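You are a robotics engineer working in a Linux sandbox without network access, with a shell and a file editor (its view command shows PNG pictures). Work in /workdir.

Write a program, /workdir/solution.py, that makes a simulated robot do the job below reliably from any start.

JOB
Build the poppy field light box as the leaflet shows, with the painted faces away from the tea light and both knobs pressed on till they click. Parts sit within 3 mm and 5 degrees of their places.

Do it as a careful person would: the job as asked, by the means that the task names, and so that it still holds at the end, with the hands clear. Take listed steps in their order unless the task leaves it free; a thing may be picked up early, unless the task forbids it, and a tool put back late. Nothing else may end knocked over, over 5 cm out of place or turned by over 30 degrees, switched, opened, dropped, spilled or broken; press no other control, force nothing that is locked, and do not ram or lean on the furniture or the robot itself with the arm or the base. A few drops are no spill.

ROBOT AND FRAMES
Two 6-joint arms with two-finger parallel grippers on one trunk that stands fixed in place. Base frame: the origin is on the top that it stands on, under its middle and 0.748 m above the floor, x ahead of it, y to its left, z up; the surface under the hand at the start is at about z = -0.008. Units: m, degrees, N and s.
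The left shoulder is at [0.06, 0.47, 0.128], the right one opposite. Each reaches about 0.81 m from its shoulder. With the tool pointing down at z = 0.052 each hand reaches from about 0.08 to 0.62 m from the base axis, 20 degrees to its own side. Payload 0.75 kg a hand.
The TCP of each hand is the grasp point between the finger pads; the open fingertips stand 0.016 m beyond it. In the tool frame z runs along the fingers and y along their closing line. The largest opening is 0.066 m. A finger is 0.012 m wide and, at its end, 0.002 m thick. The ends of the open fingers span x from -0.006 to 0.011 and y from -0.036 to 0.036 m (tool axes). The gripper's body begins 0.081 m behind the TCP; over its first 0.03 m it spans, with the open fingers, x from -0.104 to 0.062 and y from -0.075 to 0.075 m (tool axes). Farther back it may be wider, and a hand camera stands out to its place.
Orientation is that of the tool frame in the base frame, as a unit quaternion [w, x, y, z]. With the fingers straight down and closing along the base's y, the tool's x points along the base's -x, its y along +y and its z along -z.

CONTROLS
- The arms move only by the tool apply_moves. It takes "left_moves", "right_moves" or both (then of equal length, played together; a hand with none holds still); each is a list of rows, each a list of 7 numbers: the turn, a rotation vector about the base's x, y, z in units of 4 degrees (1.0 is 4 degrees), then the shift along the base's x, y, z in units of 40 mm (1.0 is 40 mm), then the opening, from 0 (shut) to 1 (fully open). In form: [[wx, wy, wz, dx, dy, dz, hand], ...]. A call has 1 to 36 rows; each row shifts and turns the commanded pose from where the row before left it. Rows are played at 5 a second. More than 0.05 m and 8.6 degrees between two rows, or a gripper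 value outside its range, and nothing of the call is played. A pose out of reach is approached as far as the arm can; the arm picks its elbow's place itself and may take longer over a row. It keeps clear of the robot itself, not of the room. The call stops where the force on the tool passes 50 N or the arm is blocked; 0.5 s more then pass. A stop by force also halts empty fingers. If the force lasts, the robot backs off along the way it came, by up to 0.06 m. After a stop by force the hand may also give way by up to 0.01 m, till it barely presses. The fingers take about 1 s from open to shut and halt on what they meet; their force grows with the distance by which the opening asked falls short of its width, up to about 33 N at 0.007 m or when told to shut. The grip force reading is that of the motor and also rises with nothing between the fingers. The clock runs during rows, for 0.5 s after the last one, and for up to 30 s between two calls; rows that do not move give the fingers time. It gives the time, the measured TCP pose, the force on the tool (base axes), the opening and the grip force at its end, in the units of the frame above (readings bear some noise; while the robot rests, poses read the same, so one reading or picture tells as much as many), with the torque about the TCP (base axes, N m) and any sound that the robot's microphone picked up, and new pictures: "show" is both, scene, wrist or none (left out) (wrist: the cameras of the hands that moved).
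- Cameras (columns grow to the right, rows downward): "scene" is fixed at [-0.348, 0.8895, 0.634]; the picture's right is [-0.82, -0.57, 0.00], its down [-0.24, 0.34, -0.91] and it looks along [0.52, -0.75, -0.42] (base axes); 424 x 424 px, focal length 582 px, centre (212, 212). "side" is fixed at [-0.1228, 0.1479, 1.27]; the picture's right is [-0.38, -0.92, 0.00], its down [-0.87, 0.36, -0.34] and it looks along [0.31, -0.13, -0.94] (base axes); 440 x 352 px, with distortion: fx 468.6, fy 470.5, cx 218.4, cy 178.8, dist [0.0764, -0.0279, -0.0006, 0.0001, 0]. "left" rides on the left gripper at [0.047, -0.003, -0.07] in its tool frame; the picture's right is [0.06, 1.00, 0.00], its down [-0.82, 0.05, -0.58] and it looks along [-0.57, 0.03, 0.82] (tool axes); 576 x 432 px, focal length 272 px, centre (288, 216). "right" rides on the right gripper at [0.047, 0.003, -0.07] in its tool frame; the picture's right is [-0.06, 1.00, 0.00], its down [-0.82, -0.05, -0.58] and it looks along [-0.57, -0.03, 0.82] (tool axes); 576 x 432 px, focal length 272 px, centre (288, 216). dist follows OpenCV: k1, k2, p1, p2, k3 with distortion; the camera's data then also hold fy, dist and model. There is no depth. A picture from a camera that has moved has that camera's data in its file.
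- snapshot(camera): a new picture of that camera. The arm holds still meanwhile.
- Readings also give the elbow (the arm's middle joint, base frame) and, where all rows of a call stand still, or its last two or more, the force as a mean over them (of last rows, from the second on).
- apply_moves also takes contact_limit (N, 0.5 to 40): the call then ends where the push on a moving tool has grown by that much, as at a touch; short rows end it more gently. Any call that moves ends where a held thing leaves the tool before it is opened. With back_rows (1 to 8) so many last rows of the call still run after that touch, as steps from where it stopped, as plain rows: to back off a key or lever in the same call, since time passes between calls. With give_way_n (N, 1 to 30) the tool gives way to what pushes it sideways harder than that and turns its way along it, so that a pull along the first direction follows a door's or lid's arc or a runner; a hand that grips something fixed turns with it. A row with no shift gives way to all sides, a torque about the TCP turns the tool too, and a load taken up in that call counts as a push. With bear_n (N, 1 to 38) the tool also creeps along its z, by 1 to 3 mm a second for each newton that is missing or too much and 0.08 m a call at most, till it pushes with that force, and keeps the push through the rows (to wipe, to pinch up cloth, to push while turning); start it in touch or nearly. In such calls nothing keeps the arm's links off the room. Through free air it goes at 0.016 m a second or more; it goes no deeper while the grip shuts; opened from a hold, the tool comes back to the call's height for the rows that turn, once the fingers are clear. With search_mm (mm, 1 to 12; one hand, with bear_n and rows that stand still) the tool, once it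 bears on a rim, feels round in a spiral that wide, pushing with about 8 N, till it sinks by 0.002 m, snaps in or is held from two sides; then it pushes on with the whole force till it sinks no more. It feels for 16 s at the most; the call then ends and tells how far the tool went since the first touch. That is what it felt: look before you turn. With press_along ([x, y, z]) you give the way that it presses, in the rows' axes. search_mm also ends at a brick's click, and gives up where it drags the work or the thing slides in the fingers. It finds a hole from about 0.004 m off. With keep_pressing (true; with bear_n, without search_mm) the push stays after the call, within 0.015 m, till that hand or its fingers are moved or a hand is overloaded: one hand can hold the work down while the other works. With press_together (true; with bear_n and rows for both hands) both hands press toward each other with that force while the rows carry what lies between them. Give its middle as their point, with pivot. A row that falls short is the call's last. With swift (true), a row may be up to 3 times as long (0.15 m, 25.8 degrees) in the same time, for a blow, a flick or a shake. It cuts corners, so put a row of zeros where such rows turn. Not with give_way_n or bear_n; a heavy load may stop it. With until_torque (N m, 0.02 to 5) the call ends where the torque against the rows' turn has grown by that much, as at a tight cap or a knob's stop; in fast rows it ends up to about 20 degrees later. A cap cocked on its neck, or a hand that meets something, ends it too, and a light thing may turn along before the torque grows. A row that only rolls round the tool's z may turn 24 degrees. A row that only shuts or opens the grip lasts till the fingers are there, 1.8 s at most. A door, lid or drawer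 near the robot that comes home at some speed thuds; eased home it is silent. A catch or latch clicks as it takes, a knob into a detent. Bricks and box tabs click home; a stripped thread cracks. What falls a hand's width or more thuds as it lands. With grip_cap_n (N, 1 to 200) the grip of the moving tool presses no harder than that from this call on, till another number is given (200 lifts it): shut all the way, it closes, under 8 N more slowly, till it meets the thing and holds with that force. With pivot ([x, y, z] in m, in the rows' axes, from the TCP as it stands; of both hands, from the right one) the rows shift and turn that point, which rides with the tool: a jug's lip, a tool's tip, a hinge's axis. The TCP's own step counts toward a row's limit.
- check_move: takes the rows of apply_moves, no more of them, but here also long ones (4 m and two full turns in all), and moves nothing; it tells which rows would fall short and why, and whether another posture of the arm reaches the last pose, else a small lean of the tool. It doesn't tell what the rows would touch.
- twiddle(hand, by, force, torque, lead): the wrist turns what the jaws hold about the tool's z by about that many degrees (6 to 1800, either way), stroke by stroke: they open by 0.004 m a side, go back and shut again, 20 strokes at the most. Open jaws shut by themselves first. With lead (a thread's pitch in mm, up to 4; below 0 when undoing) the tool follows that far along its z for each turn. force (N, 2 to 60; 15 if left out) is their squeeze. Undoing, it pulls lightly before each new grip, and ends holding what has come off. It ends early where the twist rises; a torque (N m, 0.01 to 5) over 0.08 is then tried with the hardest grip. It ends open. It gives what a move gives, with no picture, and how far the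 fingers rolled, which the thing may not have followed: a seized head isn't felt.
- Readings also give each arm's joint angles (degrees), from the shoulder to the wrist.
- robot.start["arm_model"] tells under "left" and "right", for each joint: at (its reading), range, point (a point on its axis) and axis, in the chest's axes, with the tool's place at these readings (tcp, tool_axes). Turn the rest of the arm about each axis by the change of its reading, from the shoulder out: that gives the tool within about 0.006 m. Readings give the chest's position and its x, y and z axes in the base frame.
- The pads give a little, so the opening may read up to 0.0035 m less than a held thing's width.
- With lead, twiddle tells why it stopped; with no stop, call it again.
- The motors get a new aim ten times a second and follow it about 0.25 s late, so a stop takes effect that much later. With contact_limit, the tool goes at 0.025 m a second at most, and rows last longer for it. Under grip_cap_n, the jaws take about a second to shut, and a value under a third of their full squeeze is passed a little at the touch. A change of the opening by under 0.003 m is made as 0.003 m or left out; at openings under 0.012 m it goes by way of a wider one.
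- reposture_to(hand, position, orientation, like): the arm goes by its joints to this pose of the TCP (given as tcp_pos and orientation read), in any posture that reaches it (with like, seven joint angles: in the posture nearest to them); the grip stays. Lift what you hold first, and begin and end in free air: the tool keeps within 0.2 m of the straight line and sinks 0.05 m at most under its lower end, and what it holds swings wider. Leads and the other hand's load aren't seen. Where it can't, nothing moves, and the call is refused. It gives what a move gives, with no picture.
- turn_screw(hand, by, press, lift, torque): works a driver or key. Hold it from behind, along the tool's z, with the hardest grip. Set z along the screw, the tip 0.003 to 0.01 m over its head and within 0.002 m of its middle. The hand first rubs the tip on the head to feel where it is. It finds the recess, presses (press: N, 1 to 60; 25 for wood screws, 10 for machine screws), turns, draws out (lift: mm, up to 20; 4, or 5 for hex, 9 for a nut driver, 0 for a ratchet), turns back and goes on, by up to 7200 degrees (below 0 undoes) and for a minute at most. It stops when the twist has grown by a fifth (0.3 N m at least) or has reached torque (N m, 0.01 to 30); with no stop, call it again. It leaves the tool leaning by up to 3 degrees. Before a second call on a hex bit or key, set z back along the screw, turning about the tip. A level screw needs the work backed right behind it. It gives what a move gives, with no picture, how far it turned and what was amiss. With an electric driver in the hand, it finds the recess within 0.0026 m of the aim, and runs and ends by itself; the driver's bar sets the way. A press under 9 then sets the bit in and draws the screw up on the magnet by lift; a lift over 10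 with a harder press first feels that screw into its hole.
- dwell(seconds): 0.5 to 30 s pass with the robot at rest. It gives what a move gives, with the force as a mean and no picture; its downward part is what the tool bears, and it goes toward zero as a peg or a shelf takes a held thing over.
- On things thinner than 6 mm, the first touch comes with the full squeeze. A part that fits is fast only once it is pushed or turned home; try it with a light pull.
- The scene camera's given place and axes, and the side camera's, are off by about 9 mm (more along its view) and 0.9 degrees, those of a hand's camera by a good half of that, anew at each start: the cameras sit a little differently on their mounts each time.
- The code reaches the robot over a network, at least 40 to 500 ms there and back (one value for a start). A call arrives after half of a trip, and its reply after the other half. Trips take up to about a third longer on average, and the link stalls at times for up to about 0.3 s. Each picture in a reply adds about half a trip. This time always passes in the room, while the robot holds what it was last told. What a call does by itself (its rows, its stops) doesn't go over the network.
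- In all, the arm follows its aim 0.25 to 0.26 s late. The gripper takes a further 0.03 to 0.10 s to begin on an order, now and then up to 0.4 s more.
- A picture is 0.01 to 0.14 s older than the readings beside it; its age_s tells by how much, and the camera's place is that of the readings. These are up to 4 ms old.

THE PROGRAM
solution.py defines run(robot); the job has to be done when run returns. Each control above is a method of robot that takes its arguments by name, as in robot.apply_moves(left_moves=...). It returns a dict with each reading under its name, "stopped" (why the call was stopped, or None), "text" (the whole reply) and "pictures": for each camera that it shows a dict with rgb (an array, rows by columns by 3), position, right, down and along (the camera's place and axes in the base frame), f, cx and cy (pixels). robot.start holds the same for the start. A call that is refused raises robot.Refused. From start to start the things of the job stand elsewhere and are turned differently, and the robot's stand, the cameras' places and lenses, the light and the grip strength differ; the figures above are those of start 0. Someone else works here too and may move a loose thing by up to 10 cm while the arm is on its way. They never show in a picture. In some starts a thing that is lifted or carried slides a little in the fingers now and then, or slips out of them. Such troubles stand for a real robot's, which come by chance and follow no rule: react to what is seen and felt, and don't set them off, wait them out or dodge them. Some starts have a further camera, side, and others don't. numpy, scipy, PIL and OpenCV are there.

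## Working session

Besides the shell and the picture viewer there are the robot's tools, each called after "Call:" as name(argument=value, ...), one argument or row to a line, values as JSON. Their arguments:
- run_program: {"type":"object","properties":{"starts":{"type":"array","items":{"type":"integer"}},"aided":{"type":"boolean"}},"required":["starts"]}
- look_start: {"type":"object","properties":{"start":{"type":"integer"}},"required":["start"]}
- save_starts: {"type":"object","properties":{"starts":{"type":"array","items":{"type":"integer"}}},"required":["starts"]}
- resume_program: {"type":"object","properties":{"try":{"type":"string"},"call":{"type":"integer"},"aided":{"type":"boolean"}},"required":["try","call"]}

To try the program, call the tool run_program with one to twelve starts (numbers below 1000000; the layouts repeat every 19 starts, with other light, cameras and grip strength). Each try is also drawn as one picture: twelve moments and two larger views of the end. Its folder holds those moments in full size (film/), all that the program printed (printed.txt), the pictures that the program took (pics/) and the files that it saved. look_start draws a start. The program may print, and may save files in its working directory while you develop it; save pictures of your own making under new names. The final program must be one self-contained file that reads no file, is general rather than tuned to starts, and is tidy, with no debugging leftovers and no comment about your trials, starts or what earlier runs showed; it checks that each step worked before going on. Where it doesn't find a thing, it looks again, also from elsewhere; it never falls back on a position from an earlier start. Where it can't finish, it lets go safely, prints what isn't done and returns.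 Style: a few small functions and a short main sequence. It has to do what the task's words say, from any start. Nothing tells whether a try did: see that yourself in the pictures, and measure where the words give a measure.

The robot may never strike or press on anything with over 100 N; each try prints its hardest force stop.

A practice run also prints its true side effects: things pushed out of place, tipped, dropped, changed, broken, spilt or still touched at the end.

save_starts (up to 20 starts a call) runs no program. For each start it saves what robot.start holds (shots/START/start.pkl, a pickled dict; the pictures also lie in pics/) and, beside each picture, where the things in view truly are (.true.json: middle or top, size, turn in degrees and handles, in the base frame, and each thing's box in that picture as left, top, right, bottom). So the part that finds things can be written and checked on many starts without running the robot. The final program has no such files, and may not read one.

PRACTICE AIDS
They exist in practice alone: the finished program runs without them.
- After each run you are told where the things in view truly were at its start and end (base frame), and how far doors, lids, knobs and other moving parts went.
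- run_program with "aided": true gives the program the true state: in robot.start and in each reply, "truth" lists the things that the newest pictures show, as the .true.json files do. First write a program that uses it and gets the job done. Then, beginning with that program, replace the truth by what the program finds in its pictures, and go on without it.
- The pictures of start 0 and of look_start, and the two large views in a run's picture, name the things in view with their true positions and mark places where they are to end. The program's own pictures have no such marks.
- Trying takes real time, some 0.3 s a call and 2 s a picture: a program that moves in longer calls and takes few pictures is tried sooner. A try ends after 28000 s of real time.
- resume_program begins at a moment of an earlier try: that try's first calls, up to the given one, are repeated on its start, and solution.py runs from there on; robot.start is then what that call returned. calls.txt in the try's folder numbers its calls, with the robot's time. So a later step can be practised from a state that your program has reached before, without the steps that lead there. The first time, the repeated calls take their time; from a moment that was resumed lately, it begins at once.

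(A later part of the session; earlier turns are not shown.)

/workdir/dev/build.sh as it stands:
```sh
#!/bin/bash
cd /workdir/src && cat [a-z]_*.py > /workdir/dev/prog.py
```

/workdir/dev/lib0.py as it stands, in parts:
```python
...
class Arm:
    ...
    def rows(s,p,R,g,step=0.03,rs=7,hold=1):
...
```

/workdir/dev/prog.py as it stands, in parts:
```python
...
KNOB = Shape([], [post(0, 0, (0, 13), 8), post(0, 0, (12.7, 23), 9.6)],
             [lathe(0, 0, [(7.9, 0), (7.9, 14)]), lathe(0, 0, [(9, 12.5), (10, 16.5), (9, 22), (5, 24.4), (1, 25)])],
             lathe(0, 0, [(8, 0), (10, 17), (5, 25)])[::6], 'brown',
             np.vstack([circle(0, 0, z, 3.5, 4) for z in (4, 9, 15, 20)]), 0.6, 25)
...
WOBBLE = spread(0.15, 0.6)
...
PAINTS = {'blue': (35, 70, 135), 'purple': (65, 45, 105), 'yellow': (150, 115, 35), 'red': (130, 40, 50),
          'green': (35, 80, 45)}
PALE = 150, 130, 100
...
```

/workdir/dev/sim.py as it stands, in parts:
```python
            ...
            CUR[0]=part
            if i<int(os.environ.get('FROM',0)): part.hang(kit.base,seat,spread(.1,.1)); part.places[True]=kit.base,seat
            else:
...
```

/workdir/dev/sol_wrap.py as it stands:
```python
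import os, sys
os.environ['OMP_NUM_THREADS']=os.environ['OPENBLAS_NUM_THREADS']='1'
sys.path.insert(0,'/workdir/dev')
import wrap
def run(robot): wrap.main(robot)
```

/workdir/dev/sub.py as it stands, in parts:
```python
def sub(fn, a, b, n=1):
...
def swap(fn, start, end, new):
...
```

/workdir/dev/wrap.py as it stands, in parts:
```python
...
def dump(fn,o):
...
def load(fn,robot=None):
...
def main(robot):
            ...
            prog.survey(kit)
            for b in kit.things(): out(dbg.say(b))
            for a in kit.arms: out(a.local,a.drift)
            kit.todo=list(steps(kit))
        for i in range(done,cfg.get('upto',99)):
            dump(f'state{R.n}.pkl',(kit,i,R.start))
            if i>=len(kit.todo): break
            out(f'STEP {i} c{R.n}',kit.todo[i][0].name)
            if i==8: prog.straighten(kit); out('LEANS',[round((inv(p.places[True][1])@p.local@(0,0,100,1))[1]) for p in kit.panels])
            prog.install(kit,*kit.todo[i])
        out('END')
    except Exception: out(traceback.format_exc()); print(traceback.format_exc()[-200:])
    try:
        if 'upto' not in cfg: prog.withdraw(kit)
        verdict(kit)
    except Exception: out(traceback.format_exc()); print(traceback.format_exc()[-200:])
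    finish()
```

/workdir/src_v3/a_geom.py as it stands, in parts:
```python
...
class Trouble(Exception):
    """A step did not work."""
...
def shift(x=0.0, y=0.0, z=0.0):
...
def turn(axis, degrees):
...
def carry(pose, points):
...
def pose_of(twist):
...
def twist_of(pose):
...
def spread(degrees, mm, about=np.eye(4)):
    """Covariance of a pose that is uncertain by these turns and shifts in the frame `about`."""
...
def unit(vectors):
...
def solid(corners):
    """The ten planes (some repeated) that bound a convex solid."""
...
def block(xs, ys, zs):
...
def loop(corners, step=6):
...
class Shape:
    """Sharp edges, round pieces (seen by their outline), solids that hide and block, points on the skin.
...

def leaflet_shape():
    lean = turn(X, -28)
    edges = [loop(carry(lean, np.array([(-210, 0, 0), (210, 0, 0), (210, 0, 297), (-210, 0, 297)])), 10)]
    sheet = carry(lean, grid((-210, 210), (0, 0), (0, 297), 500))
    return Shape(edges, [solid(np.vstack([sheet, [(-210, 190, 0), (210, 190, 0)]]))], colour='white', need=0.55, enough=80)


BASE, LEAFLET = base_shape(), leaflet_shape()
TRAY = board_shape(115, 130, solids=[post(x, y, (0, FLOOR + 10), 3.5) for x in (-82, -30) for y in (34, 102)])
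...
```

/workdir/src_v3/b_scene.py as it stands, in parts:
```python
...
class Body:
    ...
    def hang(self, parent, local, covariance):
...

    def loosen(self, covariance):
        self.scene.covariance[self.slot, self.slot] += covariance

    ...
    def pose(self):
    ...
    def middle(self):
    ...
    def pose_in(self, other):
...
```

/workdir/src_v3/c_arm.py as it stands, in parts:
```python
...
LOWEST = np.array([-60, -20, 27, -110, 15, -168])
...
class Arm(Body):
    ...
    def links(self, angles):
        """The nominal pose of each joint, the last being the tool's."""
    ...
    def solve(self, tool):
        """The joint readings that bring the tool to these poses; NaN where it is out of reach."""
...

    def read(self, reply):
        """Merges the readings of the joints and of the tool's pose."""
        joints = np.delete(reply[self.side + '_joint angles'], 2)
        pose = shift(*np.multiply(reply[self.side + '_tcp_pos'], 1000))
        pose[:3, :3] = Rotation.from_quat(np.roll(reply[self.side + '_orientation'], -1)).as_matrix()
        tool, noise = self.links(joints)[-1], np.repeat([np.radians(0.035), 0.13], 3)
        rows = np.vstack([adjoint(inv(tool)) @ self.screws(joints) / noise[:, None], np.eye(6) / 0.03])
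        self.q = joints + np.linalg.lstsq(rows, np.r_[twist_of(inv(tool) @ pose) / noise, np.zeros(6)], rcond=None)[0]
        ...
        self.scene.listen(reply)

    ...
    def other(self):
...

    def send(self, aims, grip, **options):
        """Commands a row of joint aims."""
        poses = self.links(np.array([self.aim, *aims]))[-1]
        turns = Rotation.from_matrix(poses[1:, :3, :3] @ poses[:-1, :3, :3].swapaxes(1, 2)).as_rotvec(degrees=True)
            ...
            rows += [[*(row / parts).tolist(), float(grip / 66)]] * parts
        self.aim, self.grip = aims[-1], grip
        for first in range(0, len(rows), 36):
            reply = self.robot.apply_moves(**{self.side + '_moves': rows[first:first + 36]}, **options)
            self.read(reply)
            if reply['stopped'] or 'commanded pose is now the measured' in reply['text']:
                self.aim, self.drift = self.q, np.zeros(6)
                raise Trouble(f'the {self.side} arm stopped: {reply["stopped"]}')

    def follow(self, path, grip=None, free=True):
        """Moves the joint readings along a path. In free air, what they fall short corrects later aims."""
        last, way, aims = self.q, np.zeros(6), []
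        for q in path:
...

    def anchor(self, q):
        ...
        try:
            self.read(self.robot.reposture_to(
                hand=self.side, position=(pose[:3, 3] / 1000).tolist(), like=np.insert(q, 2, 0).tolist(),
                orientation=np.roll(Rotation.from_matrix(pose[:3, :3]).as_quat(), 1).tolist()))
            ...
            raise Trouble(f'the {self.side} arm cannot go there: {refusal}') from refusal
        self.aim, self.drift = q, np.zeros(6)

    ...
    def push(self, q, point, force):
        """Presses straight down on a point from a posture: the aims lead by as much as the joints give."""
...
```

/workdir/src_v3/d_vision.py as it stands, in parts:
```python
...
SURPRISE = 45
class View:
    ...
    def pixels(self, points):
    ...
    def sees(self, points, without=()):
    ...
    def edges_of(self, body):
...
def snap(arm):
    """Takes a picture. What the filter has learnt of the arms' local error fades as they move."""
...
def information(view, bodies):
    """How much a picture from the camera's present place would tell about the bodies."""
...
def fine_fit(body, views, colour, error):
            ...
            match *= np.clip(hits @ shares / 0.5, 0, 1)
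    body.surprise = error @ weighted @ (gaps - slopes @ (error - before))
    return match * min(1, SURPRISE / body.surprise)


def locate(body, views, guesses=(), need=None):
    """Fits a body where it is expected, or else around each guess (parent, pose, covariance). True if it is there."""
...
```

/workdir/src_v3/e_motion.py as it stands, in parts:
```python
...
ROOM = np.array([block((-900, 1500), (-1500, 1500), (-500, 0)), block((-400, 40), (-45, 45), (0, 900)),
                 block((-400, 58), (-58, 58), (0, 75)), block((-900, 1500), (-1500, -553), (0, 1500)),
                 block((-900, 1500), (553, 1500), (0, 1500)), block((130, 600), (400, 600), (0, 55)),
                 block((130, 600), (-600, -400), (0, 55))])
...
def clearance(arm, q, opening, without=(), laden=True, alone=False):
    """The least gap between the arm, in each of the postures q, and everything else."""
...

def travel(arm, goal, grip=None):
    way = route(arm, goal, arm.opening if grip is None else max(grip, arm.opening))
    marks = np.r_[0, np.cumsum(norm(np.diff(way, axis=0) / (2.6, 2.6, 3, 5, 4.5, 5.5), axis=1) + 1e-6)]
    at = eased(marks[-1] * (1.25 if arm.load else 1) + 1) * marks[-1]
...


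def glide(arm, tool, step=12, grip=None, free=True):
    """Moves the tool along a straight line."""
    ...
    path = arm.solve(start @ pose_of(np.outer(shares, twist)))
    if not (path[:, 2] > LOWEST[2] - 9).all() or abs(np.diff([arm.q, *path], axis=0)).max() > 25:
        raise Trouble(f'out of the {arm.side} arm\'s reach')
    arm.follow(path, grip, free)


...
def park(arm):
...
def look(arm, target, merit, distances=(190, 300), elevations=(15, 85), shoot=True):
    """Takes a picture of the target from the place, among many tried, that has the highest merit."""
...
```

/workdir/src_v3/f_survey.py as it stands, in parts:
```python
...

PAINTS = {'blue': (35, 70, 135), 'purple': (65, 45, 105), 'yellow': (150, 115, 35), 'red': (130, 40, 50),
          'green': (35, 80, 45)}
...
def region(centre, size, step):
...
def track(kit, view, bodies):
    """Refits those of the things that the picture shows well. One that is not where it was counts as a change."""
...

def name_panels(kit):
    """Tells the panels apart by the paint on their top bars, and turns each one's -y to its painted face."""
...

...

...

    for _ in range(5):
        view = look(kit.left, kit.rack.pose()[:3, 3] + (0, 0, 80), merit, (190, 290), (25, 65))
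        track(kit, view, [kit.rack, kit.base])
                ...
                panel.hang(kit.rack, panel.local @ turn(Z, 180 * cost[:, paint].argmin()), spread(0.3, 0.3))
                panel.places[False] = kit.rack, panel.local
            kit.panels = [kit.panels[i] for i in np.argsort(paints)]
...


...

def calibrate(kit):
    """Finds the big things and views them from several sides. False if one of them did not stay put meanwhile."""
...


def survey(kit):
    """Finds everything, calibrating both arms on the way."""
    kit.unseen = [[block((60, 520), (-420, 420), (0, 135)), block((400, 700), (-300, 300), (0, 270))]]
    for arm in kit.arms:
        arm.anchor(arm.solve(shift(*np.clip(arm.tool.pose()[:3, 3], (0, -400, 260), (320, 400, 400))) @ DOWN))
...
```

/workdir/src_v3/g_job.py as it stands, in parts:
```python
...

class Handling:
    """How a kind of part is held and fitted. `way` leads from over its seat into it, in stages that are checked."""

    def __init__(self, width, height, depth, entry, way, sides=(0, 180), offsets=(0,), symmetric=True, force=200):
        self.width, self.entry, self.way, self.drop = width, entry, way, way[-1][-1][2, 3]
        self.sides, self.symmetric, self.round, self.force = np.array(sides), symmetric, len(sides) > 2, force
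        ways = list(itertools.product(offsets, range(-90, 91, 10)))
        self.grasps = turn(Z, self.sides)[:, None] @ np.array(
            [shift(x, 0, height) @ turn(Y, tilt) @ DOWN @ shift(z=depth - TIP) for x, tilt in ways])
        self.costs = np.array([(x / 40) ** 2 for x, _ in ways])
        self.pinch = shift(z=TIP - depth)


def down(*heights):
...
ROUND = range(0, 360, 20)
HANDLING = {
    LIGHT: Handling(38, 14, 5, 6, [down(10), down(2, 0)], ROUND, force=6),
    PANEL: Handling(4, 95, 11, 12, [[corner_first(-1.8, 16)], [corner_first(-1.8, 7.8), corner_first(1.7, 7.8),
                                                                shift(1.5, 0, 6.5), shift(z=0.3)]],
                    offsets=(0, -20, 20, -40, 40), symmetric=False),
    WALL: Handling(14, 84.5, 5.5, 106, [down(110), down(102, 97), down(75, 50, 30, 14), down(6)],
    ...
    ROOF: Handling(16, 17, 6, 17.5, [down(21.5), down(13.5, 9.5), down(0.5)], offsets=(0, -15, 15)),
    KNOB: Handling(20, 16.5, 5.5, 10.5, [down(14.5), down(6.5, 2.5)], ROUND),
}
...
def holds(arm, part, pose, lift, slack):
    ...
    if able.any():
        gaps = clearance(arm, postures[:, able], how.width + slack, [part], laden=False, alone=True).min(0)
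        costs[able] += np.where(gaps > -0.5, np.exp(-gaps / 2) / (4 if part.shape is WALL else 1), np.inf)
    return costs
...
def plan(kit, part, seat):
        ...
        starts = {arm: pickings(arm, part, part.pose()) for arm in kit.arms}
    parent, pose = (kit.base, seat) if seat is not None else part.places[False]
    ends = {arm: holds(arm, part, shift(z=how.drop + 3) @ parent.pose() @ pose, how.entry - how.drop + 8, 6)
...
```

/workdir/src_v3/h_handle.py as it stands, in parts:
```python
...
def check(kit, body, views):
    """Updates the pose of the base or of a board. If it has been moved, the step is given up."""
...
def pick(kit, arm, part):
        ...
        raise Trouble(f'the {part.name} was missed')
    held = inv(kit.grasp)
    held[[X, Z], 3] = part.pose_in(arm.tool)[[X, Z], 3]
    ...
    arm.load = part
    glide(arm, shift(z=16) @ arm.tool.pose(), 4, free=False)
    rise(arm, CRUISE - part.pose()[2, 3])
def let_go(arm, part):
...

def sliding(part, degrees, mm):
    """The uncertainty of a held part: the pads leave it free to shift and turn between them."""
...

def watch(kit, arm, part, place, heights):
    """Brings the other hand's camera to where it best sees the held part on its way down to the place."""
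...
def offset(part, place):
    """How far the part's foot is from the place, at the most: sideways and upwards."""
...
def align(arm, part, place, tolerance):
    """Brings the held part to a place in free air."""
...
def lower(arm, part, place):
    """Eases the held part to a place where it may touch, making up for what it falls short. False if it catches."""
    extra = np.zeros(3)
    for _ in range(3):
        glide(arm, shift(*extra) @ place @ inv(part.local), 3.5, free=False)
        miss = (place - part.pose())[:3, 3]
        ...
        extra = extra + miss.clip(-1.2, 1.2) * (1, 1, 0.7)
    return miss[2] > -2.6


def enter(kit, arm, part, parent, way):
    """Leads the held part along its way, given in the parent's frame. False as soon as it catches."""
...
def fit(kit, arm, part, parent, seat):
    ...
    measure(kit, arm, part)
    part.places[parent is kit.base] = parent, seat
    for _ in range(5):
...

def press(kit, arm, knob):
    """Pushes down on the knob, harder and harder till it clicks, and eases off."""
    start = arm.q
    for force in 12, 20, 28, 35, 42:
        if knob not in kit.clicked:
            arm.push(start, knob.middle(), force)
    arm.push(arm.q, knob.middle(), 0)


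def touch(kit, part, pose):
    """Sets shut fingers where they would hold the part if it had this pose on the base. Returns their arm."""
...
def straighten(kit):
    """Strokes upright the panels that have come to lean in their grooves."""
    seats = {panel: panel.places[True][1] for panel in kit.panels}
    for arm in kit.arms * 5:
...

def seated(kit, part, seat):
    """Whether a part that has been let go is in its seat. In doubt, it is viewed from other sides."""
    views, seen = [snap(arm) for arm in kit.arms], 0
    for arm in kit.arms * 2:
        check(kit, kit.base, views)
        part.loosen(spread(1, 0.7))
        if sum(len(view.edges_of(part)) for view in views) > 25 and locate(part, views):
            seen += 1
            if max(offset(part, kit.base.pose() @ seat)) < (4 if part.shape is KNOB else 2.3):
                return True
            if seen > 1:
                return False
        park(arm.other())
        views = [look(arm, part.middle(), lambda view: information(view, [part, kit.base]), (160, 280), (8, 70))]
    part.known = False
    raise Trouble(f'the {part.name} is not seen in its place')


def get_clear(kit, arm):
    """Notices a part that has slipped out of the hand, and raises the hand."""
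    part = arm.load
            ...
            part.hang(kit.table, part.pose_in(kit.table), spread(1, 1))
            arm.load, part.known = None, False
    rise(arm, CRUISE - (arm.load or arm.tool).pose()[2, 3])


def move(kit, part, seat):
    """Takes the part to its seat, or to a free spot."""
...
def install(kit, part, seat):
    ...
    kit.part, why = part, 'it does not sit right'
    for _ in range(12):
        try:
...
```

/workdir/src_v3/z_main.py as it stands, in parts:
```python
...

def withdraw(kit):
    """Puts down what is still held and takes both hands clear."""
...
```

```bash
cd /workdir/dev && export OMP_NUM_THREADS=1 && python - <<'E'
from sub import *
# A, B: leaflet
swap('src/a_geom.py','def leaflet_shape','BASE, LEAFLET =','''def leaflet_shape():
    """The leaning sheet, its prop and the room's wall behind it."""
    sheet = carry(turn(X, -30), np.array([(-212, 0, 0), (212, 0, 0), (212, 0, 305), (-212, 0, 305)]))
    solids = [solid(np.vstack([sheet, [(-212, 193, 0), (212, 193, 0)]])), block((-900, 900), (215, 900), (0, 1500))]
    return Shape([loop(sheet, 10)], solids, colour='white', need=0.52, enough=80)


''')
sub('src/e_motion.py','(-1500, -553)','(-1500, -538)'); sub('src/e_motion.py','(553, 1500)','(538, 1500)')
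sub('src/f_survey.py','''    kit.unseen = [[block((60, 520), (-420, 420), (0, 135)), block((400, 700), (-300, 300), (0, 270))]]
''','''    kit.unseen = [[block((60, 520), (-420, 420), (0, 135)), block((400, 700), (-300, 300), (0, 270)),
                   block((550, 1500), (-900, 900), (0, 1500))]]
''')
# places
sub('src/b_scene.py','''    def loosen(self''','''    def remember(self, parent, local):
        """Notes a place at which to look for it first."""
        self.places['seat' if parent.shape is BASE else 'home'] = parent, local

    def loosen(self''')
sub('src/f_survey.py','panel.places[False] = kit.rack, panel.local','panel.remember(kit.rack, panel.local)')
sub('src/g_job.py','part.places[False]',"part.places['home']")
sub('src/h_handle.py','part.places[parent is kit.base] = parent, seat','part.remember(parent, seat)')
sub('src/h_handle.py','panel.places[True][1]',"panel.places['seat'][1]")
sub('dev/wrap.py','p.places[True]',"p.places['seat']")
# D
sub('src/g_job.py','KNOB: Handling(20, 16.5, 5.5,','KNOB: Handling(20, 16.5, 4.5,')
sub('src/g_job.py','''        gaps = clearance(arm, postures[:, able], how.width + slack, [part], laden=False, alone=True).min(0)
''','''        gaps = np.min([clearance(arm, postures[stage, able], how.width + slack * share, [part], False, alone=True)
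                       for stage, share in ((0, 0), (0, 0.5), (0, 1), (1, 1), (2, 1)) if slack > 0 or share == 1], 0)
''')
# C, F
swap('src/h_handle.py','    held = inv(kit.grasp)','    glide(arm, shift(z=16)','''    part.remember(part.parent, part.local)
    hold(kit, arm, part)
''')
swap('src/h_handle.py','def sliding','def watch','''def hold(kit, arm, part):
    """Hangs the part on the tool. The pads set it square to them, but not where it sits between them."""
    how, arm.load = HANDLING[part.shape], part
    slid = twist_of(inv(how.pinch) @ part.pose_in(arm.tool) @ kit.grasp @ how.pinch) * np.r_[how.turns == 1, 1, 0, 1]
    held = how.pinch @ pose_of(slid) @ inv(kit.grasp @ how.pinch)
    part.hang(arm.tool, held, spread(np.maximum(2 * how.turns, (1, 2, 0.6)), (1.5, 0.6, 1.5), inv(held) @ how.pinch))


def sliding(part, degrees, mm):
    """The uncertainty of a held part: the pads leave it free to shift and turn between them."""
    how = HANDLING[part.shape]
    return spread(0.08 + degrees * how.turns, (mm, 0.05, mm), inv(part.local) @ how.pinch)


''')
swap('src/g_job.py','class Handling','        ways = list','''class Handling:
    """How a kind of part is held and fitted.

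    `way` leads from over its seat into it, in stages that are checked. `turns` tells how freely it turns between
    the pads about each axis of the tool.
    """

    def __init__(self, width, height, depth, entry, way, sides=(0, 180), offsets=(0,), turns=(0.05, 1, 0),
                 symmetric=True, force=200):
        self.width, self.entry, self.way, self.drop, self.turns = width, entry, way, way[-1][-1][2, 3], np.array(turns)
        self.sides, self.symmetric, self.round, self.force = np.array(sides), symmetric, len(sides) > 2, force
''')
sub('src/g_job.py','offsets=(0, -20, 20, -40, 40), symmetric=False','offsets=(0, -20, 20, -40, 40), turns=(0.15, 1, 0), symmetric=False')
sub('src/g_job.py','down(6.5, 2.5)], ROUND)','down(6.5, 2.5)], ROUND, turns=(1, 1, 1))')
sub('src/h_handle.py','    return miss[2] > -2.6\n','    return miss[2] > -2.6 and norm(miss[:2]) < 2.8\n')
sub('src/h_handle.py','''    for _ in range(5):
        if enter(''','''    for _ in range(3):
        if enter(''')
sub('src/h_handle.py','''            arm.load, part.known = None, False
''','''            arm.load, part.known = None, False
        else:
            hold(kit, arm, part)
''')
sub('src/h_handle.py','for _ in range(12):','for _ in range(15):')
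# E
swap('src/h_handle.py','def press','def touch','''def press(kit, arm, knob):
    """Pushes down on the knob, harder and harder till it clicks or the fingers slide, and eases off."""
    start, height = arm.q, arm.tool.pose()[2, 3]
    for force in 12, 20, 28, 35, 42:
        if knob not in kit.clicked and arm.tool.pose()[2, 3] > height - (5 if arm.load else 9):
            arm.push(start, knob.middle(), force)
    arm.push(arm.q, knob.middle(), 0)


''')
sub('src/d_vision.py','''    body.surprise = error @ weighted @ (gaps - slopes @ (error - before))
    return match * min(1, SURPRISE / body.surprise)''','''    surprise = error @ weighted @ (gaps - slopes @ (error - before))
    return match * SURPRISE / max(surprise, SURPRISE)''')
E
grep -n "touch(kit, part, shift" ../src/h_handle.py
```

```text
300:                press(kit, touch(kit, part, shift(z=15) @ part.local), part)
```

```bash
cd /workdir/dev && export OMP_NUM_THREADS=1 && python - <<'E'
from sub import *
sub('src/h_handle.py','touch(kit, part, shift(z=15)','touch(kit, part, shift(z=14)')
swap('src/h_handle.py','def seated','def get_clear','''def seated(kit, part, seat):
    """Whether a part that has been let go is in its seat. In doubt, it is viewed from other sides."""
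    views, seen = [snap(arm) for arm in kit.arms], 0
    for arm in [None] + kit.arms * 2:
        if arm:
            park(arm.other())
            views = [look(arm, part.middle(), lambda view: information(view, [part, kit.base]), (160, 280), (8, 70))]
        check(kit, kit.base, views)
        part.loosen(spread(1, 0.7))
        if sum(len(view.edges_of(part)) for view in views) > 25 and locate(part, views):
            seen += 1
            if max(offset(part, kit.base.pose() @ seat)) < (4 if part.shape is KNOB else 2.3):
                return True
            if seen > 1:
                return False
    part.known = False
    raise Trouble(f'the {part.name} is not seen in its place')


''')
swap('src/z_main.py','def withdraw','def run','''def put_back(arm, part):
    """Sets the held part down, by feel alone, where it came from."""
    parent, local = part.places['home']
    travel(arm, arm.solve(shift(z=30) @ parent.pose() @ local @ inv(part.local)))
    align(arm, part, shift(z=15) @ parent.pose() @ local, 1)
    lower(arm, part, parent.pose() @ local)
    part.hang(parent, local, spread(1, 1))
    let_go(arm, part)


def withdraw(kit):
    """Puts down what is still held and takes both hands clear."""
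    for attempt in range(4):
        try:
            get_clear(kit, kit.worker)
            if kit.worker.load and attempt < 2:
                move(kit, kit.worker.load, None)
            elif kit.worker.load:
                put_back(kit.worker, kit.worker.load)
            for arm in kit.arms:
                park(arm)
            return
        except Trouble as trouble:
            print('While clearing the hands:', trouble)


''')
sub('src/e_motion.py','''def travel(arm, goal, grip=None):
''','''def travel(arm, goal, grip=None):
    arm.demand(goal)
''')
sub('src/e_motion.py','''    if not (path[:, 2] > LOWEST[2] - 9).all() or abs(np.diff([arm.q, *path], axis=0)).max() > 25:
        raise Trouble(f'out of the {arm.side} arm\\'s reach')
''','''    if abs(np.diff([arm.q, *path], axis=0)).max() > 25:
        raise Trouble(f'the {arm.side} wrist would flip')
''')
sub('src/c_arm.py','''    def read(self''','''    def demand(self, postures):
        if not (np.array(postures)[..., 2] > LOWEST[2] - 9).all():
            raise Trouble(f'the {self.side} arm does not reach so far')

    def read(self''')
sub('src/c_arm.py','''        last, way, aims = self.q''','''        self.demand(path)
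        last, way, aims = self.q''')
swap('src/c_arm.py','    def send','        poses = self.links(np.array([self.aim','''    def call(self, control, **arguments):
        try:
            reply = getattr(self.robot, control)(**arguments)
        except self.robot.Refused as refusal:
            raise Trouble(f'the {self.side} arm cannot go there: {refusal}') from refusal
        self.read(reply)
        return reply

    def send(self, aims, grip, **options):
        """Commands a row of joint aims."""
''')
sub('src/c_arm.py','''            reply = self.robot.apply_moves(**{self.side + '_moves': rows[first:first + 36]}, **options)
            self.read(reply)
''','''            reply = self.call('apply_moves', **{self.side + '_moves': rows[first:first + 36]}, **options)
''')
sub('src/c_arm.py','''        self.aim, self.grip = aims[-1], grip
        for first''','''        self.grip = grip
        for first''')
sub('src/c_arm.py','''stopped: {reply["stopped"]}')
''','''stopped: {reply["stopped"]}')
        self.aim = aims[-1]
''')
swap('src/c_arm.py','''        try:
            self.read(self.robot.reposture_to''','        self.aim, self.drift = q,','''        self.call('reposture_to', hand=self.side, position=(pose[:3, 3] / 1000).tolist(),
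                  orientation=np.roll(Rotation.from_matrix(pose[:3, :3]).as_quat(), 1).tolist(),
                  like=np.insert(q, 2, 0).tolist())
''')
sub('dev/sim.py',"part.places[True]=kit.base,seat","part.remember(kit.base,seat)")
E
bash build.sh; python ev.py -0 -s0.85 019_start14:32,37,43,50,55,60,109 019_start3:47,50 019_start9:46 019_start13:29,31 019_start8:31,36,38; timeout 500 python sim.py 1 7 15
```

```text
019_start14 32 leaflet [456.1  41.9  -0. ] yaw -89.0 tilt 0.0 match 0.88
019_start14 37 leaflet [455.3  41.1  -0. ] yaw -89.1 tilt 0.0 match 0.87
019_start14 43 leaflet [454.7  41.7  -0. ] yaw -88.9 tilt 0.0 match 0.87
019_start14 50 leaflet [455.2  41.1   0. ] yaw -89.0 tilt 0.0 match 0.89
019_start14 55 leaflet [455.1  44.9   0. ] yaw -88.6 tilt 0.0 match 0.87
019_start14 60 leaflet [454.9  40.7  -0. ] yaw -89.0 tilt 0.0 match 0.86
019_start14 109 leaflet [471.2  48.4  -0. ] yaw -89.1 tilt 0.0 match 0.34
019_start3 47 leaflet [428.2 -53.   -0. ] yaw -88.6 tilt 0.0 match 0.83
019_start3 50 leaflet [427.4 -54.4  -0. ] yaw -88.7 tilt 0.0 match 0.93
019_start9 46 leaflet [411.7  33.2  -0. ] yaw -85.0 tilt 0.0 match 0.64
019_start13 29 leaflet [418.2  19.1  -0. ] yaw -91.2 tilt 0.0 match 0.98
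019_start13 31 leaflet [433.6  23.4  -0. ] yaw -91.0 tilt 0.0 match 0.62
019_start8 31 leaflet [459.1   0.3   0. ] yaw -84.0 tilt 0.0 match 0.78
019_start8 36 leaflet [459.9  -1.2   0. ] yaw -84.0 tilt 0.0 match 0.96
019_start8 38 leaflet [473.    9.2   0. ] yaw -84.9 tilt 0.0 match 0.87
1: te:r0/0 bl:l0/0 pu:l0/0 ye:l0/0 re:l10/10 gr:l10/10 si:r10/10>[300  10] si:l10/10 si:r0/0 llro:r10/10 kn:r33/50 kn:r10/10 13s
7: te:r20/20 bl:l20/20 pu:l10/10 ye:l0/0 re:l20/20 gr:l10/10 si:r10/10 si:r10/10 lrro:r10/10 kn:r3/3>[ 200 -202] kn:l33/50 kn:r10/10 14s
15: te:r0/0 bl:l10/10 pu:l10/10 ye:l0/0 re:l0/0 gr:l0/0 si:r20/20>[140 110] si:l0/0 si:r0/0 rlro:r0/0 kn:r20/20 kn:r13/70 12s
```

```bash
cd /workdir && sed -i "s/colour='white', need=0.52, enough=80/colour='white', enough=80/" src/a_geom.py && bash dev/build.sh && cp dev/prog.py solution.py && cp -r src src_v4
```

```text
(no output)
```

Call:
run_program(
  starts=[16,17,18],
)

```text
start 16: the program ran to its end; ended at 249 s after 65 calls; force stops 0; side effects: none; picture: runs/020_start16/film.png
truly, at the start (base frame, m): grooved base middle [0.308, 0.006, 0.059], turned -84.0 degrees; green grass panel middle [0.344, 0.223, 0.052], turned -87.0 degrees; red poppy panel middle [0.236, 0.218, 0.052], turned -87.0 degrees; yellow wheat panel middle [0.379, 0.225, 0.052], turned -87.0 degrees; purple hill panel middle [0.308, 0.221, 0.052], turned -87.0 degrees; blue sky panel middle [0.272, 0.22, 0.052], turned -87.0 degrees; side wall middle [0.421, -0.139, 0.046], turned -84.0 degrees; side wall middle [0.426, -0.191, 0.046], turned -84.0 degrees; case roof middle [0.294, -0.234, 0.014], turned -84.0 degrees; electric tea light middle [0.474, -0.292, 0.02], turned -74.0 degrees; dark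 wooden knob middle [0.398, -0.252, 0.014], turned -84.0 degrees; dark wooden knob middle [0.403, -0.305, 0.014], turned -84.0 degrees; case parts board middle [0.361, -0.227, 0.004], turned -84.0 degrees; cut-out board middle [0.308, 0.221, 0.005], turned -87.0 degrees; light box leaflet middle [0.579, 0.061, 0.128], turned -85.0 degrees; napkin middle [0.478, -0.428, 0.023], its own corners [[0.486, -0.348, -0.002], [0.58, -0.468, 0.003], [0.453, -0.533, -0.004], [0.343, -0.396, -0.004]], 31% lying open
truly, at the end (base frame, m): grooved base middle [0.308, 0.006, 0.059], turned -84.0 degrees; green grass panel middle [0.344, 0.223, 0.052], turned -87.0 degrees; red poppy panel middle [0.236, 0.218, 0.052], turned -87.0 degrees; yellow wheat panel middle [0.379, 0.225, 0.052], turned -87.0 degrees; purple hill panel middle [0.308, 0.221, 0.052], turned -87.0 degrees; blue sky panel middle [0.272, 0.22, 0.052], turned -87.0 degrees; side wall middle [0.421, -0.139, 0.046], turned -84.0 degrees; side wall middle [0.426, -0.191, 0.046], turned -84.0 degrees; case roof middle [0.294, -0.234, 0.014], turned -84.0 degrees; electric tea light middle [0.474, -0.292, 0.02], turned -74.0 degrees; dark wooden knob middle [0.398, -0.252, 0.014], turned -84.0 degrees; dark wooden knob middle [0.403, -0.305, 0.014], turned -84.0 degrees; cut-out board middle [0.308, 0.221, 0.005], turned -87.0 degrees; case parts board middle [0.361, -0.227, 0.004], turned -84.0 degrees; yellow t-shirt middle [0.369, 0.452, 0.018], its own corners (two of the hem, then the upper outer ends) [[0.346, 0.402, -0.003], [0.31, 0.459, -0.003], [0.335, 0.497, -0.003], [0.444, 0.38, -0.003]], the middle of its top edge [0.358, 0.48, 0.026], 29% lying open; napkin middle [0.478, -0.428, 0.023], its own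 corners [[0.486, -0.348, -0.002], [0.58, -0.468, 0.003], [0.453, -0.533, -0.004], [0.343, -0.396, -0.004]], 31% lying open
Not done: the panels could not be told apart

start 17: the program ran to its end; ended at 930 s after 388 calls; force stops 0; side effects: none; picture: runs/020_start17/film.png
truly, at the start (base frame, m): grooved base middle [0.293, -0.039, 0.059], turned -95.0 degrees; green grass panel middle [0.342, 0.179, 0.053], turned -89.0 degrees; red poppy panel middle [0.234, 0.177, 0.053], turned -89.0 degrees; yellow wheat panel middle [0.378, 0.18, 0.053], turned -89.0 degrees; purple hill panel middle [0.306, 0.178, 0.053], turned -89.0 degrees; blue sky panel middle [0.27, 0.178, 0.053], turned -89.0 degrees; side wall middle [0.389, -0.191, 0.047], turned -89.0 degrees; side wall middle [0.39, -0.243, 0.047], turned -89.0 degrees; case roof middle [0.254, -0.275, 0.015], turned -89.0 degrees; electric tea light middle [0.417, -0.327, 0.021], turned -89.0 degrees; dark wooden knob middle [0.356, -0.301, 0.015], turned -89.0 degrees; dark wooden knob middle [0.355, -0.36, 0.012], turned -110.0 degrees; cut-out board middle [0.306, 0.178, 0.006], turned -89.0 degrees; light box leaflet middle [0.563, -0.033, 0.129], turned -89.0 degrees; case parts board middle [0.322, -0.274, 0.005], turned -89.0 degrees; yellow t-shirt middle [0.387, 0.402, 0.019], its own corners (two of the hem, then the upper outer ends) [[0.36, 0.354, -0.002], [0.329, 0.414, -0.002], [0.357, 0.45, -0.003], [0.455, 0.325, -0.002]], the middle of its top edge [0.379, 0.431, 0.026], 29% lying open
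truly, at the end (base frame, m): grooved base middle [0.283, -0.024, 0.059], turned -102.0 degrees; green grass panel middle [0.219, -0.011, 0.055], turned -102.0 degrees; red poppy panel middle [0.238, -0.015, 0.055], turned -102.0 degrees; yellow wheat panel middle [0.258, -0.02, 0.055], turned -102.0 degrees; purple hill panel middle [0.278, -0.023, 0.055], turned -102.0 degrees; blue sky panel middle [0.297, -0.028, 0.055], turned -102.0 degrees; side wall middle [0.275, 0.059, 0.061], turned -102.0 degrees; side wall middle [0.241, -0.097, 0.061], turned 78.0 degrees; case roof middle [0.259, -0.018, 0.118], turned 78.0 degrees; electric tea light middle [0.336, -0.035, 0.023], turned 129.0 degrees; dark wooden knob middle [0.275, 0.059, 0.125], turned -112.0 degrees; dark wooden knob middle [0.242, -0.097, 0.125], turned -41.0 degrees; case parts board middle [0.322, -0.274, 0.005], turned -89.0 degrees; cut-out board middle [0.306, 0.178, 0.006], turned -89.0 degrees; yellow t-shirt middle [0.387, 0.402, 0.019], its own corners (two of the hem, then the upper outer ends) [[0.36, 0.354, -0.002], [0.329, 0.414, -0.002], [0.357, 0.45, -0.003], [0.455, 0.325, -0.002]], the middle of its top edge [0.379, 0.431, 0.026], 29% lying open; napkin middle [0.421, -0.484, 0.024], its own corners [[0.436, -0.404, -0.001], [0.52, -0.532, 0.004], [0.388, -0.587, -0.003], [0.29, -0.44, -0.003]], 31% lying open
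The light box is built.

start 18: the program ran to its end; ended at 992 s after 414 calls; force stops 0; side effects: none; picture: runs/020_start18/film.png
truly, at the start (base frame, m): grooved base middle [0.291, 0.004, 0.059], turned -3.0 degrees; green grass panel middle [0.273, 0.228, 0.052], turned -96.0 degrees; red poppy panel middle [0.166, 0.24, 0.052], turned -96.0 degrees; yellow wheat panel middle [0.309, 0.224, 0.052], turned -96.0 degrees; purple hill panel middle [0.237, 0.232, 0.052], turned -96.0 degrees; blue sky panel middle [0.201, 0.236, 0.052], turned -96.0 degrees; side wall middle [0.346, -0.136, 0.046], turned -87.0 degrees; side wall middle [0.349, -0.188, 0.046], turned -87.0 degrees; case roof middle [0.215, -0.226, 0.014], turned -87.0 degrees; electric tea light middle [0.393, -0.304, 0.02], turned 162.0 degrees; dark wooden knob middle [0.319, -0.248, 0.014], turned -87.0 degrees; dark wooden knob middle [0.322, -0.302, 0.014], turned -87.0 degrees; light box leaflet middle [0.514, 0.028, 0.129], turned -87.0 degrees; cut-out board middle [0.237, 0.232, 0.005], turned -96.0 degrees; case parts board middle [0.283, -0.222, 0.004], turned -87.0 degrees; napkin middle [0.391, -0.428, 0.023], its own corners [[0.402, -0.348, -0.002], [0.491, -0.471, 0.003], [0.362, -0.532, -0.004], [0.257, -0.39, -0.003]], 31% lying open
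truly, at the end (base frame, m): grooved base middle [0.233, 0.031, 0.059], turned -3.0 degrees; green grass panel middle [0.23, -0.034, 0.054], turned -3.0 degrees; red poppy panel middle [0.231, -0.014, 0.054], turned -3.0 degrees; yellow wheat panel middle [0.233, 0.006, 0.054], turned -3.0 degrees; purple hill panel middle [0.234, 0.026, 0.054], turned -3.0 degrees; blue sky panel middle [0.235, 0.046, 0.054], turned -3.0 degrees; side wall middle [0.152, 0.01, 0.06], turned 177.0 degrees; side wall middle [0.312, 0.002, 0.06], turned 178.0 degrees; case roof middle [0.231, 0.006, 0.117], turned -3.0 degrees; electric tea light middle [0.236, 0.084, 0.022], turned -116.0 degrees; dark wooden knob middle [0.152, 0.01, 0.124], turned -130.0 degrees; dark wooden knob middle [0.312, 0.002, 0.124], turned 111.0 degrees; cut-out board middle [0.237, 0.232, 0.005], turned -96.0 degrees; case parts board middle [0.283, -0.222, 0.004], turned -87.0 degrees; yellow t-shirt middle [0.319, 0.456, 0.018], its own corners (two of the hem, then the upper outer ends) [[0.295, 0.407, -0.003], [0.261, 0.466, -0.002], [0.288, 0.503, -0.003], [0.391, 0.382, -0.003]], the middle of its top edge [0.31, 0.485, 0.026], 29% lying open; napkin middle [0.391, -0.428, 0.023], its own corners [[0.402, -0.348, -0.002], [0.491, -0.471, 0.003], [0.362, -0.532, -0.004], [0.257, -0.39, -0.003]], 31% lying open
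The light box is built.
```

```bash
cd /workdir && ls runs/020_start16/pics/*.png | tail -12 | tr '\n' ' '; cat dev/m2.py; python dev/m2.py dev/m.png 3 0.85 0 $(ls runs/020_start16/pics/*left.png | tail -6)
```

```text
runs/020_start16/pics/046_left.png runs/020_start16/pics/049_left.png runs/020_start16/pics/053_left.png runs/020_start16/pics/057_left.png runs/020_start16/pics/063_right.png runs/020_start16/pics/067_right.png runs/020_start16/pics/069_right.png runs/020_start16/pics/073_left.png runs/020_start16/pics/076_left.png runs/020_start16/pics/078_left.png runs/020_start16/pics/082_left.png runs/020_start16/pics/087_left.png import sys,cv2,numpy as np
# usage: m2.py out cols scale rot files...
out,cols,sc,rot=sys.argv[1],int(sys.argv[2]),float(sys.argv[3]),int(sys.argv[4]); ims=[]
for f in sys.argv[5:]:
    im=cv2.imread(f)
    if rot: im=im[::-1,::-1]
    im=cv2.resize(im,None,fx=sc,fy=sc,interpolation=cv2.INTER_CUBIC if sc>1 else cv2.INTER_AREA)
    cv2.putText(im,f.split('/')[-1][:-4],(3,14),0,0.5,(0,255,255),1); ims.append(im)
H=max(i.shape[0] for i in ims); W=max(i.shape[1] for i in ims)
ims=[np.pad(i,((0,H-i.shape[0]),(0,W-i.shape[1]),(0,0))) for i in ims]
while len(ims)%cols: ims.append(np.zeros_like(ims[0]))
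cv2.imwrite(out,np.vstack([np.hstack(ims[i:i+cols]) for i in range(0,len(ims),cols)]))
```

View /workdir/dev/m.png

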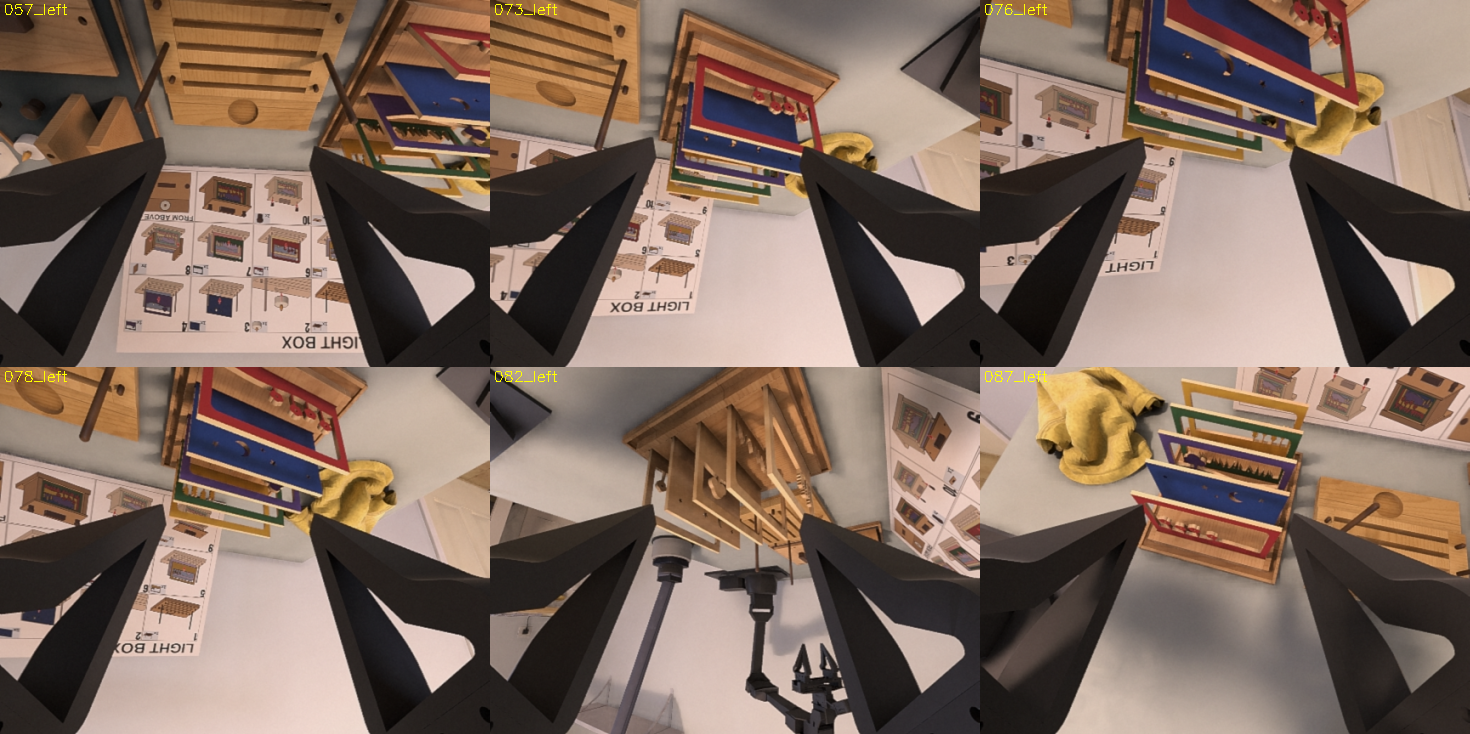

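```bash
cd /workdir/dev && export OMP_NUM_THREADS=1 && cat > t10.py <<'E'
from wrap import *
import glob,re,sys
bars = {side: np.array([(x, 2.2 * side, 95.5) for x in range(-50, 51, 5)]) for side in (-1, 1)}
OUT={}
for d in sorted(glob.glob('/workdir/runs/01[89]*')):
    last={}
    for l in open(d+'/dev.txt'):
        m=re.match(r'\s+ev(\d+) c(\d+) l ',l)
        if m: last[m[2]]=m[1]
        if l.startswith('STEP 1'): break
    kit0=load(sorted(glob.glob(d+'/state*.pkl'),key=lambda f:int(f.split('state')[-1][:-4]))[0])[0]
    S={}
    for c,e in last.items():
        body,views,*_=load(f'{d}/ev{e}.pkl'); v=views[0]; kit0.left.q=v.q; v.arm,v.camera=kit0.left,kit0.left.camera
        kit0.left.tool.hang(kit0.left,np.eye(4),WOBBLE*4)
        locate(kit0.rack,[v])
        for p in kit0.panels:
            for side in bars:
                pts=carry(p.pose(),bars[side]); pts=pts[v.sees(pts)&(unit(v.camera.pose()[:3,3]-pts)@p.pose()[:3,1]*side>.3)]
                x,y=np.round(v.pixels(carry(inv(v.camera.pose()),pts))).astype(int).T
                S.setdefault((p.name[:2],side),[]).extend(v.rgb[y,x])
    OUT[d]=S
    f=lambda c:'%+.2f,%+.2f'%tuple(np.median(-np.diff(np.log(np.array(c)+15.),axis=1),0)) if len(c)>4 else '     -     '
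    print(d[-2:],*[f(S[k,-1]) for k in('bl','pu','ye','re','gr')],'|',*[f(S[k,1]) for k in('ye','gr','re')])
pickle.dump(OUT,open('colours.pkl','wb'))
print([(-np.diff(np.log(np.array(c)+15.))).round(2) for c in [*PAINTS.values(),PALE]])
im=cv2.imread('/workdir/runs/020_start16/pics/087_left.png')[...,::-1]
for n,(x,y) in dict(ye=(1245,394),gr=(1235,420),pu=(1225,448),bl=(1215,485),re=(1205,513)).items():
    c=im[int((y-367)/.85),int((x-980)/.85)]; print(n,c,(-np.diff(np.log(c+15.))).round(2))
im=cv2.imread('/workdir/runs/020_start16/pics/082_left.png')[...,::-1]
c=im[int((490-367)/.85),int((680-490)/.85)]; print('back',c,(-np.diff(np.log(c+15.))).round(2))
E
python t10.py | sed 's/0\././g'
```

```text
t0 -.30,-.56 +.12,-.53 +.20,+.66 +.81,-.13 -.38,+.26 |      -           -      +.13,+.17
t1 -.20,-.58 +.25,-.53 +.29,+.88 +1.05,+.02 -.32,+.29 |      -           -      +.24,+.27
t2 -.15,-.48 +.19,-.39 +.20,+.69 +.80,+.07 -.26,+.27 |      -      +.17,+.26 +.15,+.21Traceback (most recent call last):
  File "/workdir/dev/t10.py", line 11, in <module>
    kit0=load(sorted(glob.glob(d+'/state*.pkl'),key=lambda f:int(f.split('state')[-1][:-4]))[0])[0]
              ~~~~~~~~~~~~~~~~~~~~~~~~~~~~~~~~~~~~~~~~~~~~~~~~~~~~~~~~~~~~~~~~~~~~~~~~~~~~~~^^^
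IndexError: list index out of range
```

```bash
cd /workdir/dev && export OMP_NUM_THREADS=1 && sed -i "s|^    last={}|    if '018_start3' in d: continue\n    last={}|" t10.py && python t10.py | sed 's/0\././g' | tail -n +4
```

```text
t4 -.24,-.49 +.16,-.45 +.22,+.66 +.81,-.05 -.32,+.27 |      -           -      +.17,+.20
t5 -.20,-.51 +.22,-.50 +.28,+.89 +.99,-.05 -.33,+.38 |      -           -      +.21,+.27
10 -.20,-.46 +.22,-.41 +.26,+.92 +.81,+.12 -.33,+.40 |      -      +.22,+.41 +.20,+.35
11 -.17,-.61 +.24,-.55 +.25,+.85 +.93,+.02 -.33,+.25 | +.16,+.20 +.22,+.27 +.20,+.21
12 -.18,-.53 +.23,-.49 +.28,+.70 +.88,-.04 -.25,+.25 |      -      +.24,+.26 +.23,+.19
13 -.18,-.43 +.17,-.39 +.26,+.61 +.85,-.05 -.24,+.30 |      -           -      +.20,+.22
14 -.20,-.51 +.19,-.46 +.20,+.92 +.82,+.15 -.34,+.34 |      -           -      +.16,+.31
15 -.13,-.54 +.25,-.49 +.26,+.93 +.91,+.11 -.30,+.31 |      -           -           -     
t3 -.24,-.55 +.16,-.48 +.17,+.91 +.78,+.11 -.38,+.32 |      -      +.13,+.35 +.12,+.29
t6 -.22,-.41 +.12,+.04 +.24,+.80 +.90,-.12 -.29,+.39 |      -           -      +.18,+.28
t8 -.30,-.48 +.11,-.46 +.18,+.74 +.83,-.10 -.39,+.33 |      -           -      +.12,+.24
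t9 -.33,-.52 +.09,-.47 +.13,+.74 +.76,-.03 -.42,+.31 | +.05,+.26 +.08,+.29 +.09,+.24
[array([-.53, -.57]), array([ .29, -.69]), array([.24, .96]), array([ .97, -.17]), array([-.64,  .46]), array([.13, .23])]
ye [240 193 135] [.2  .33]
gr [114 102  64] [.1  .39]
pu [123  99  92] [.19 .06]
bl [39 48 82] [-.15 -.43]
re [197 135 101] [.35 .26]
back [112  76  49] [.33 .35]
```

```bash
cd /workdir/dev && export OMP_NUM_THREADS=1 && python - <<'E'
from sub import *
swap('src/f_survey.py','PAINTS =','LYING =','''PAINTS = {'blue': (-0.22, -0.5), 'purple': (0.18, -0.47), 'yellow': (0.23, 0.78), 'red': (0.86, 0),
          'green': (-0.32, 0.31)}
BARE = 0.17, 0.26
''')
swap('src/f_survey.py','def name_panels','def calibrate','''def paint_costs(samples):
    """How unlike each paint each face is, under the colour cast that fits best; 9 where it is bare or unseen.

    Colours are compared by their log ratios of red to green and of green to blue.
    """
    tints = np.array([np.median(-np.diff(np.log(np.add(colours, 15))), 0) if len(colours) > 4 else (9, 9)
                      for colours in samples])
    casts = region((0, 0), 0.6, 0.05)[:, :2]
    misses = norm(tints[:, None] - casts[:, None, None] - [*PAINTS.values(), BARE], axis=3)
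    misses = misses[np.argmin(misses.min(2).clip(0, 0.4).sum(1) + norm(casts, axis=1))]
    return np.where(misses[:, :5] < np.minimum(misses[:, 5:], 0.5), misses[:, :5], 9).reshape(5, 2, 5)


def name_panels(kit):
    """Tells the panels apart by the paint on their top bars, and turns each one's -y to its painted face."""
    faces = {(panel, side): [] for panel in kit.panels for side in (-1, 1)}

    def shown(view, panel, side):
        bar = carry(panel.pose(), np.array([(x, 2.2 * side, 95.5) for x in range(-50, 51, 5)]))
        return bar[view.sees(bar) & (unit(view.camera.pose()[:3, 3] - bar) @ panel.pose()[:3, 1] * side > 0.3)]

    def merit(view):
        return sum(min(len(shown(view, *face)), 12) / (6 + len(colours)) * (1 if face[0] in unsure else 0.05)
                   for face, colours in faces.items())

    unsure = kit.panels
    for _ in range(7):
        view = look(kit.left, kit.rack.pose()[:3, 3] + (0, 0, 80), merit, (190, 290), (25, 60))
        track(kit, view, [kit.rack, kit.base])
        for panel in kit.panels:
            locate(panel, [view])
        for face, colours in faces.items():
            x, y = np.round(view.pixels(carry(inv(view.camera.pose()), shown(view, *face)))).astype(int).T
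            colours += list(view.rgb[y, x])
        costs = paint_costs(faces.values())
        rows, paints = linear_sum_assignment(costs.min(1))
        unsure = list(itertools.compress(kit.panels, costs.min(1)[rows, paints] > 1))
        if not unsure:
            for panel, paint, cost in zip(kit.panels, paints, costs):
                panel.name = list(PAINTS)[paint] + ' panel'
                panel.hang(kit.rack, panel.local @ turn(Z, 180 * cost[:, paint].argmin()), spread(0.3, 0.3))
                panel.remember(kit.rack, panel.local)
            kit.panels = [kit.panels[i] for i in np.argsort(paints)]
            return
    raise Trouble('the panels could not be told apart')


''')
E
bash build.sh; python - <<'E'
from wrap import *
O=pickle.load(open('colours.pkl','rb'))
for d,S in O.items():
    o=''
    for g in (1,1,1),(1.25,1,.85),(.85,1,1.25),(.6,.6,.6):
        c=paint_costs([list(np.reshape(S[k,s],(-1,3))*g) for k in('bl','pu','ye','re','gr') for s in(-1,1)]); r,p=linear_sum_assignment(c.min(1))
        o+=f' {"ok" if (p==r).all() and (c[:,1]==9).all() else "XX"}{c.min(1)[r,p].max():.2f}'
    print(d[-2:],o)
E
cp sol_wrap.py ../solution.py
```

```text
t0  ok0.08 ok0.08 ok0.07 ok0.14
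t1  ok0.14 ok0.15 ok0.14 ok0.06
t2  ok0.10 ok0.11 ok0.11 ok0.17
t4  ok0.07 ok0.11 ok0.10 ok0.18
t5  ok0.11 ok0.12 ok0.11 ok0.05
10  ok0.06 ok0.07 ok0.10 ok0.13
11  ok0.11 ok0.09 ok0.11 ok0.07
12  ok0.03 ok0.06 ok0.07 ok0.13
13  ok0.17 ok0.14 ok0.14 ok0.23
14  ok0.10 ok0.07 ok0.12 ok0.14
15  ok0.15 ok0.12 ok0.14 ok0.13
t3  ok0.10 ok0.11 ok0.16 ok0.11
t6  ok9.00 ok9.00 ok9.00 ok9.00
t8  ok0.10 ok0.09 ok0.08 ok0.11
t9  ok0.04 ok0.06 ok0.03 ok0.10
```

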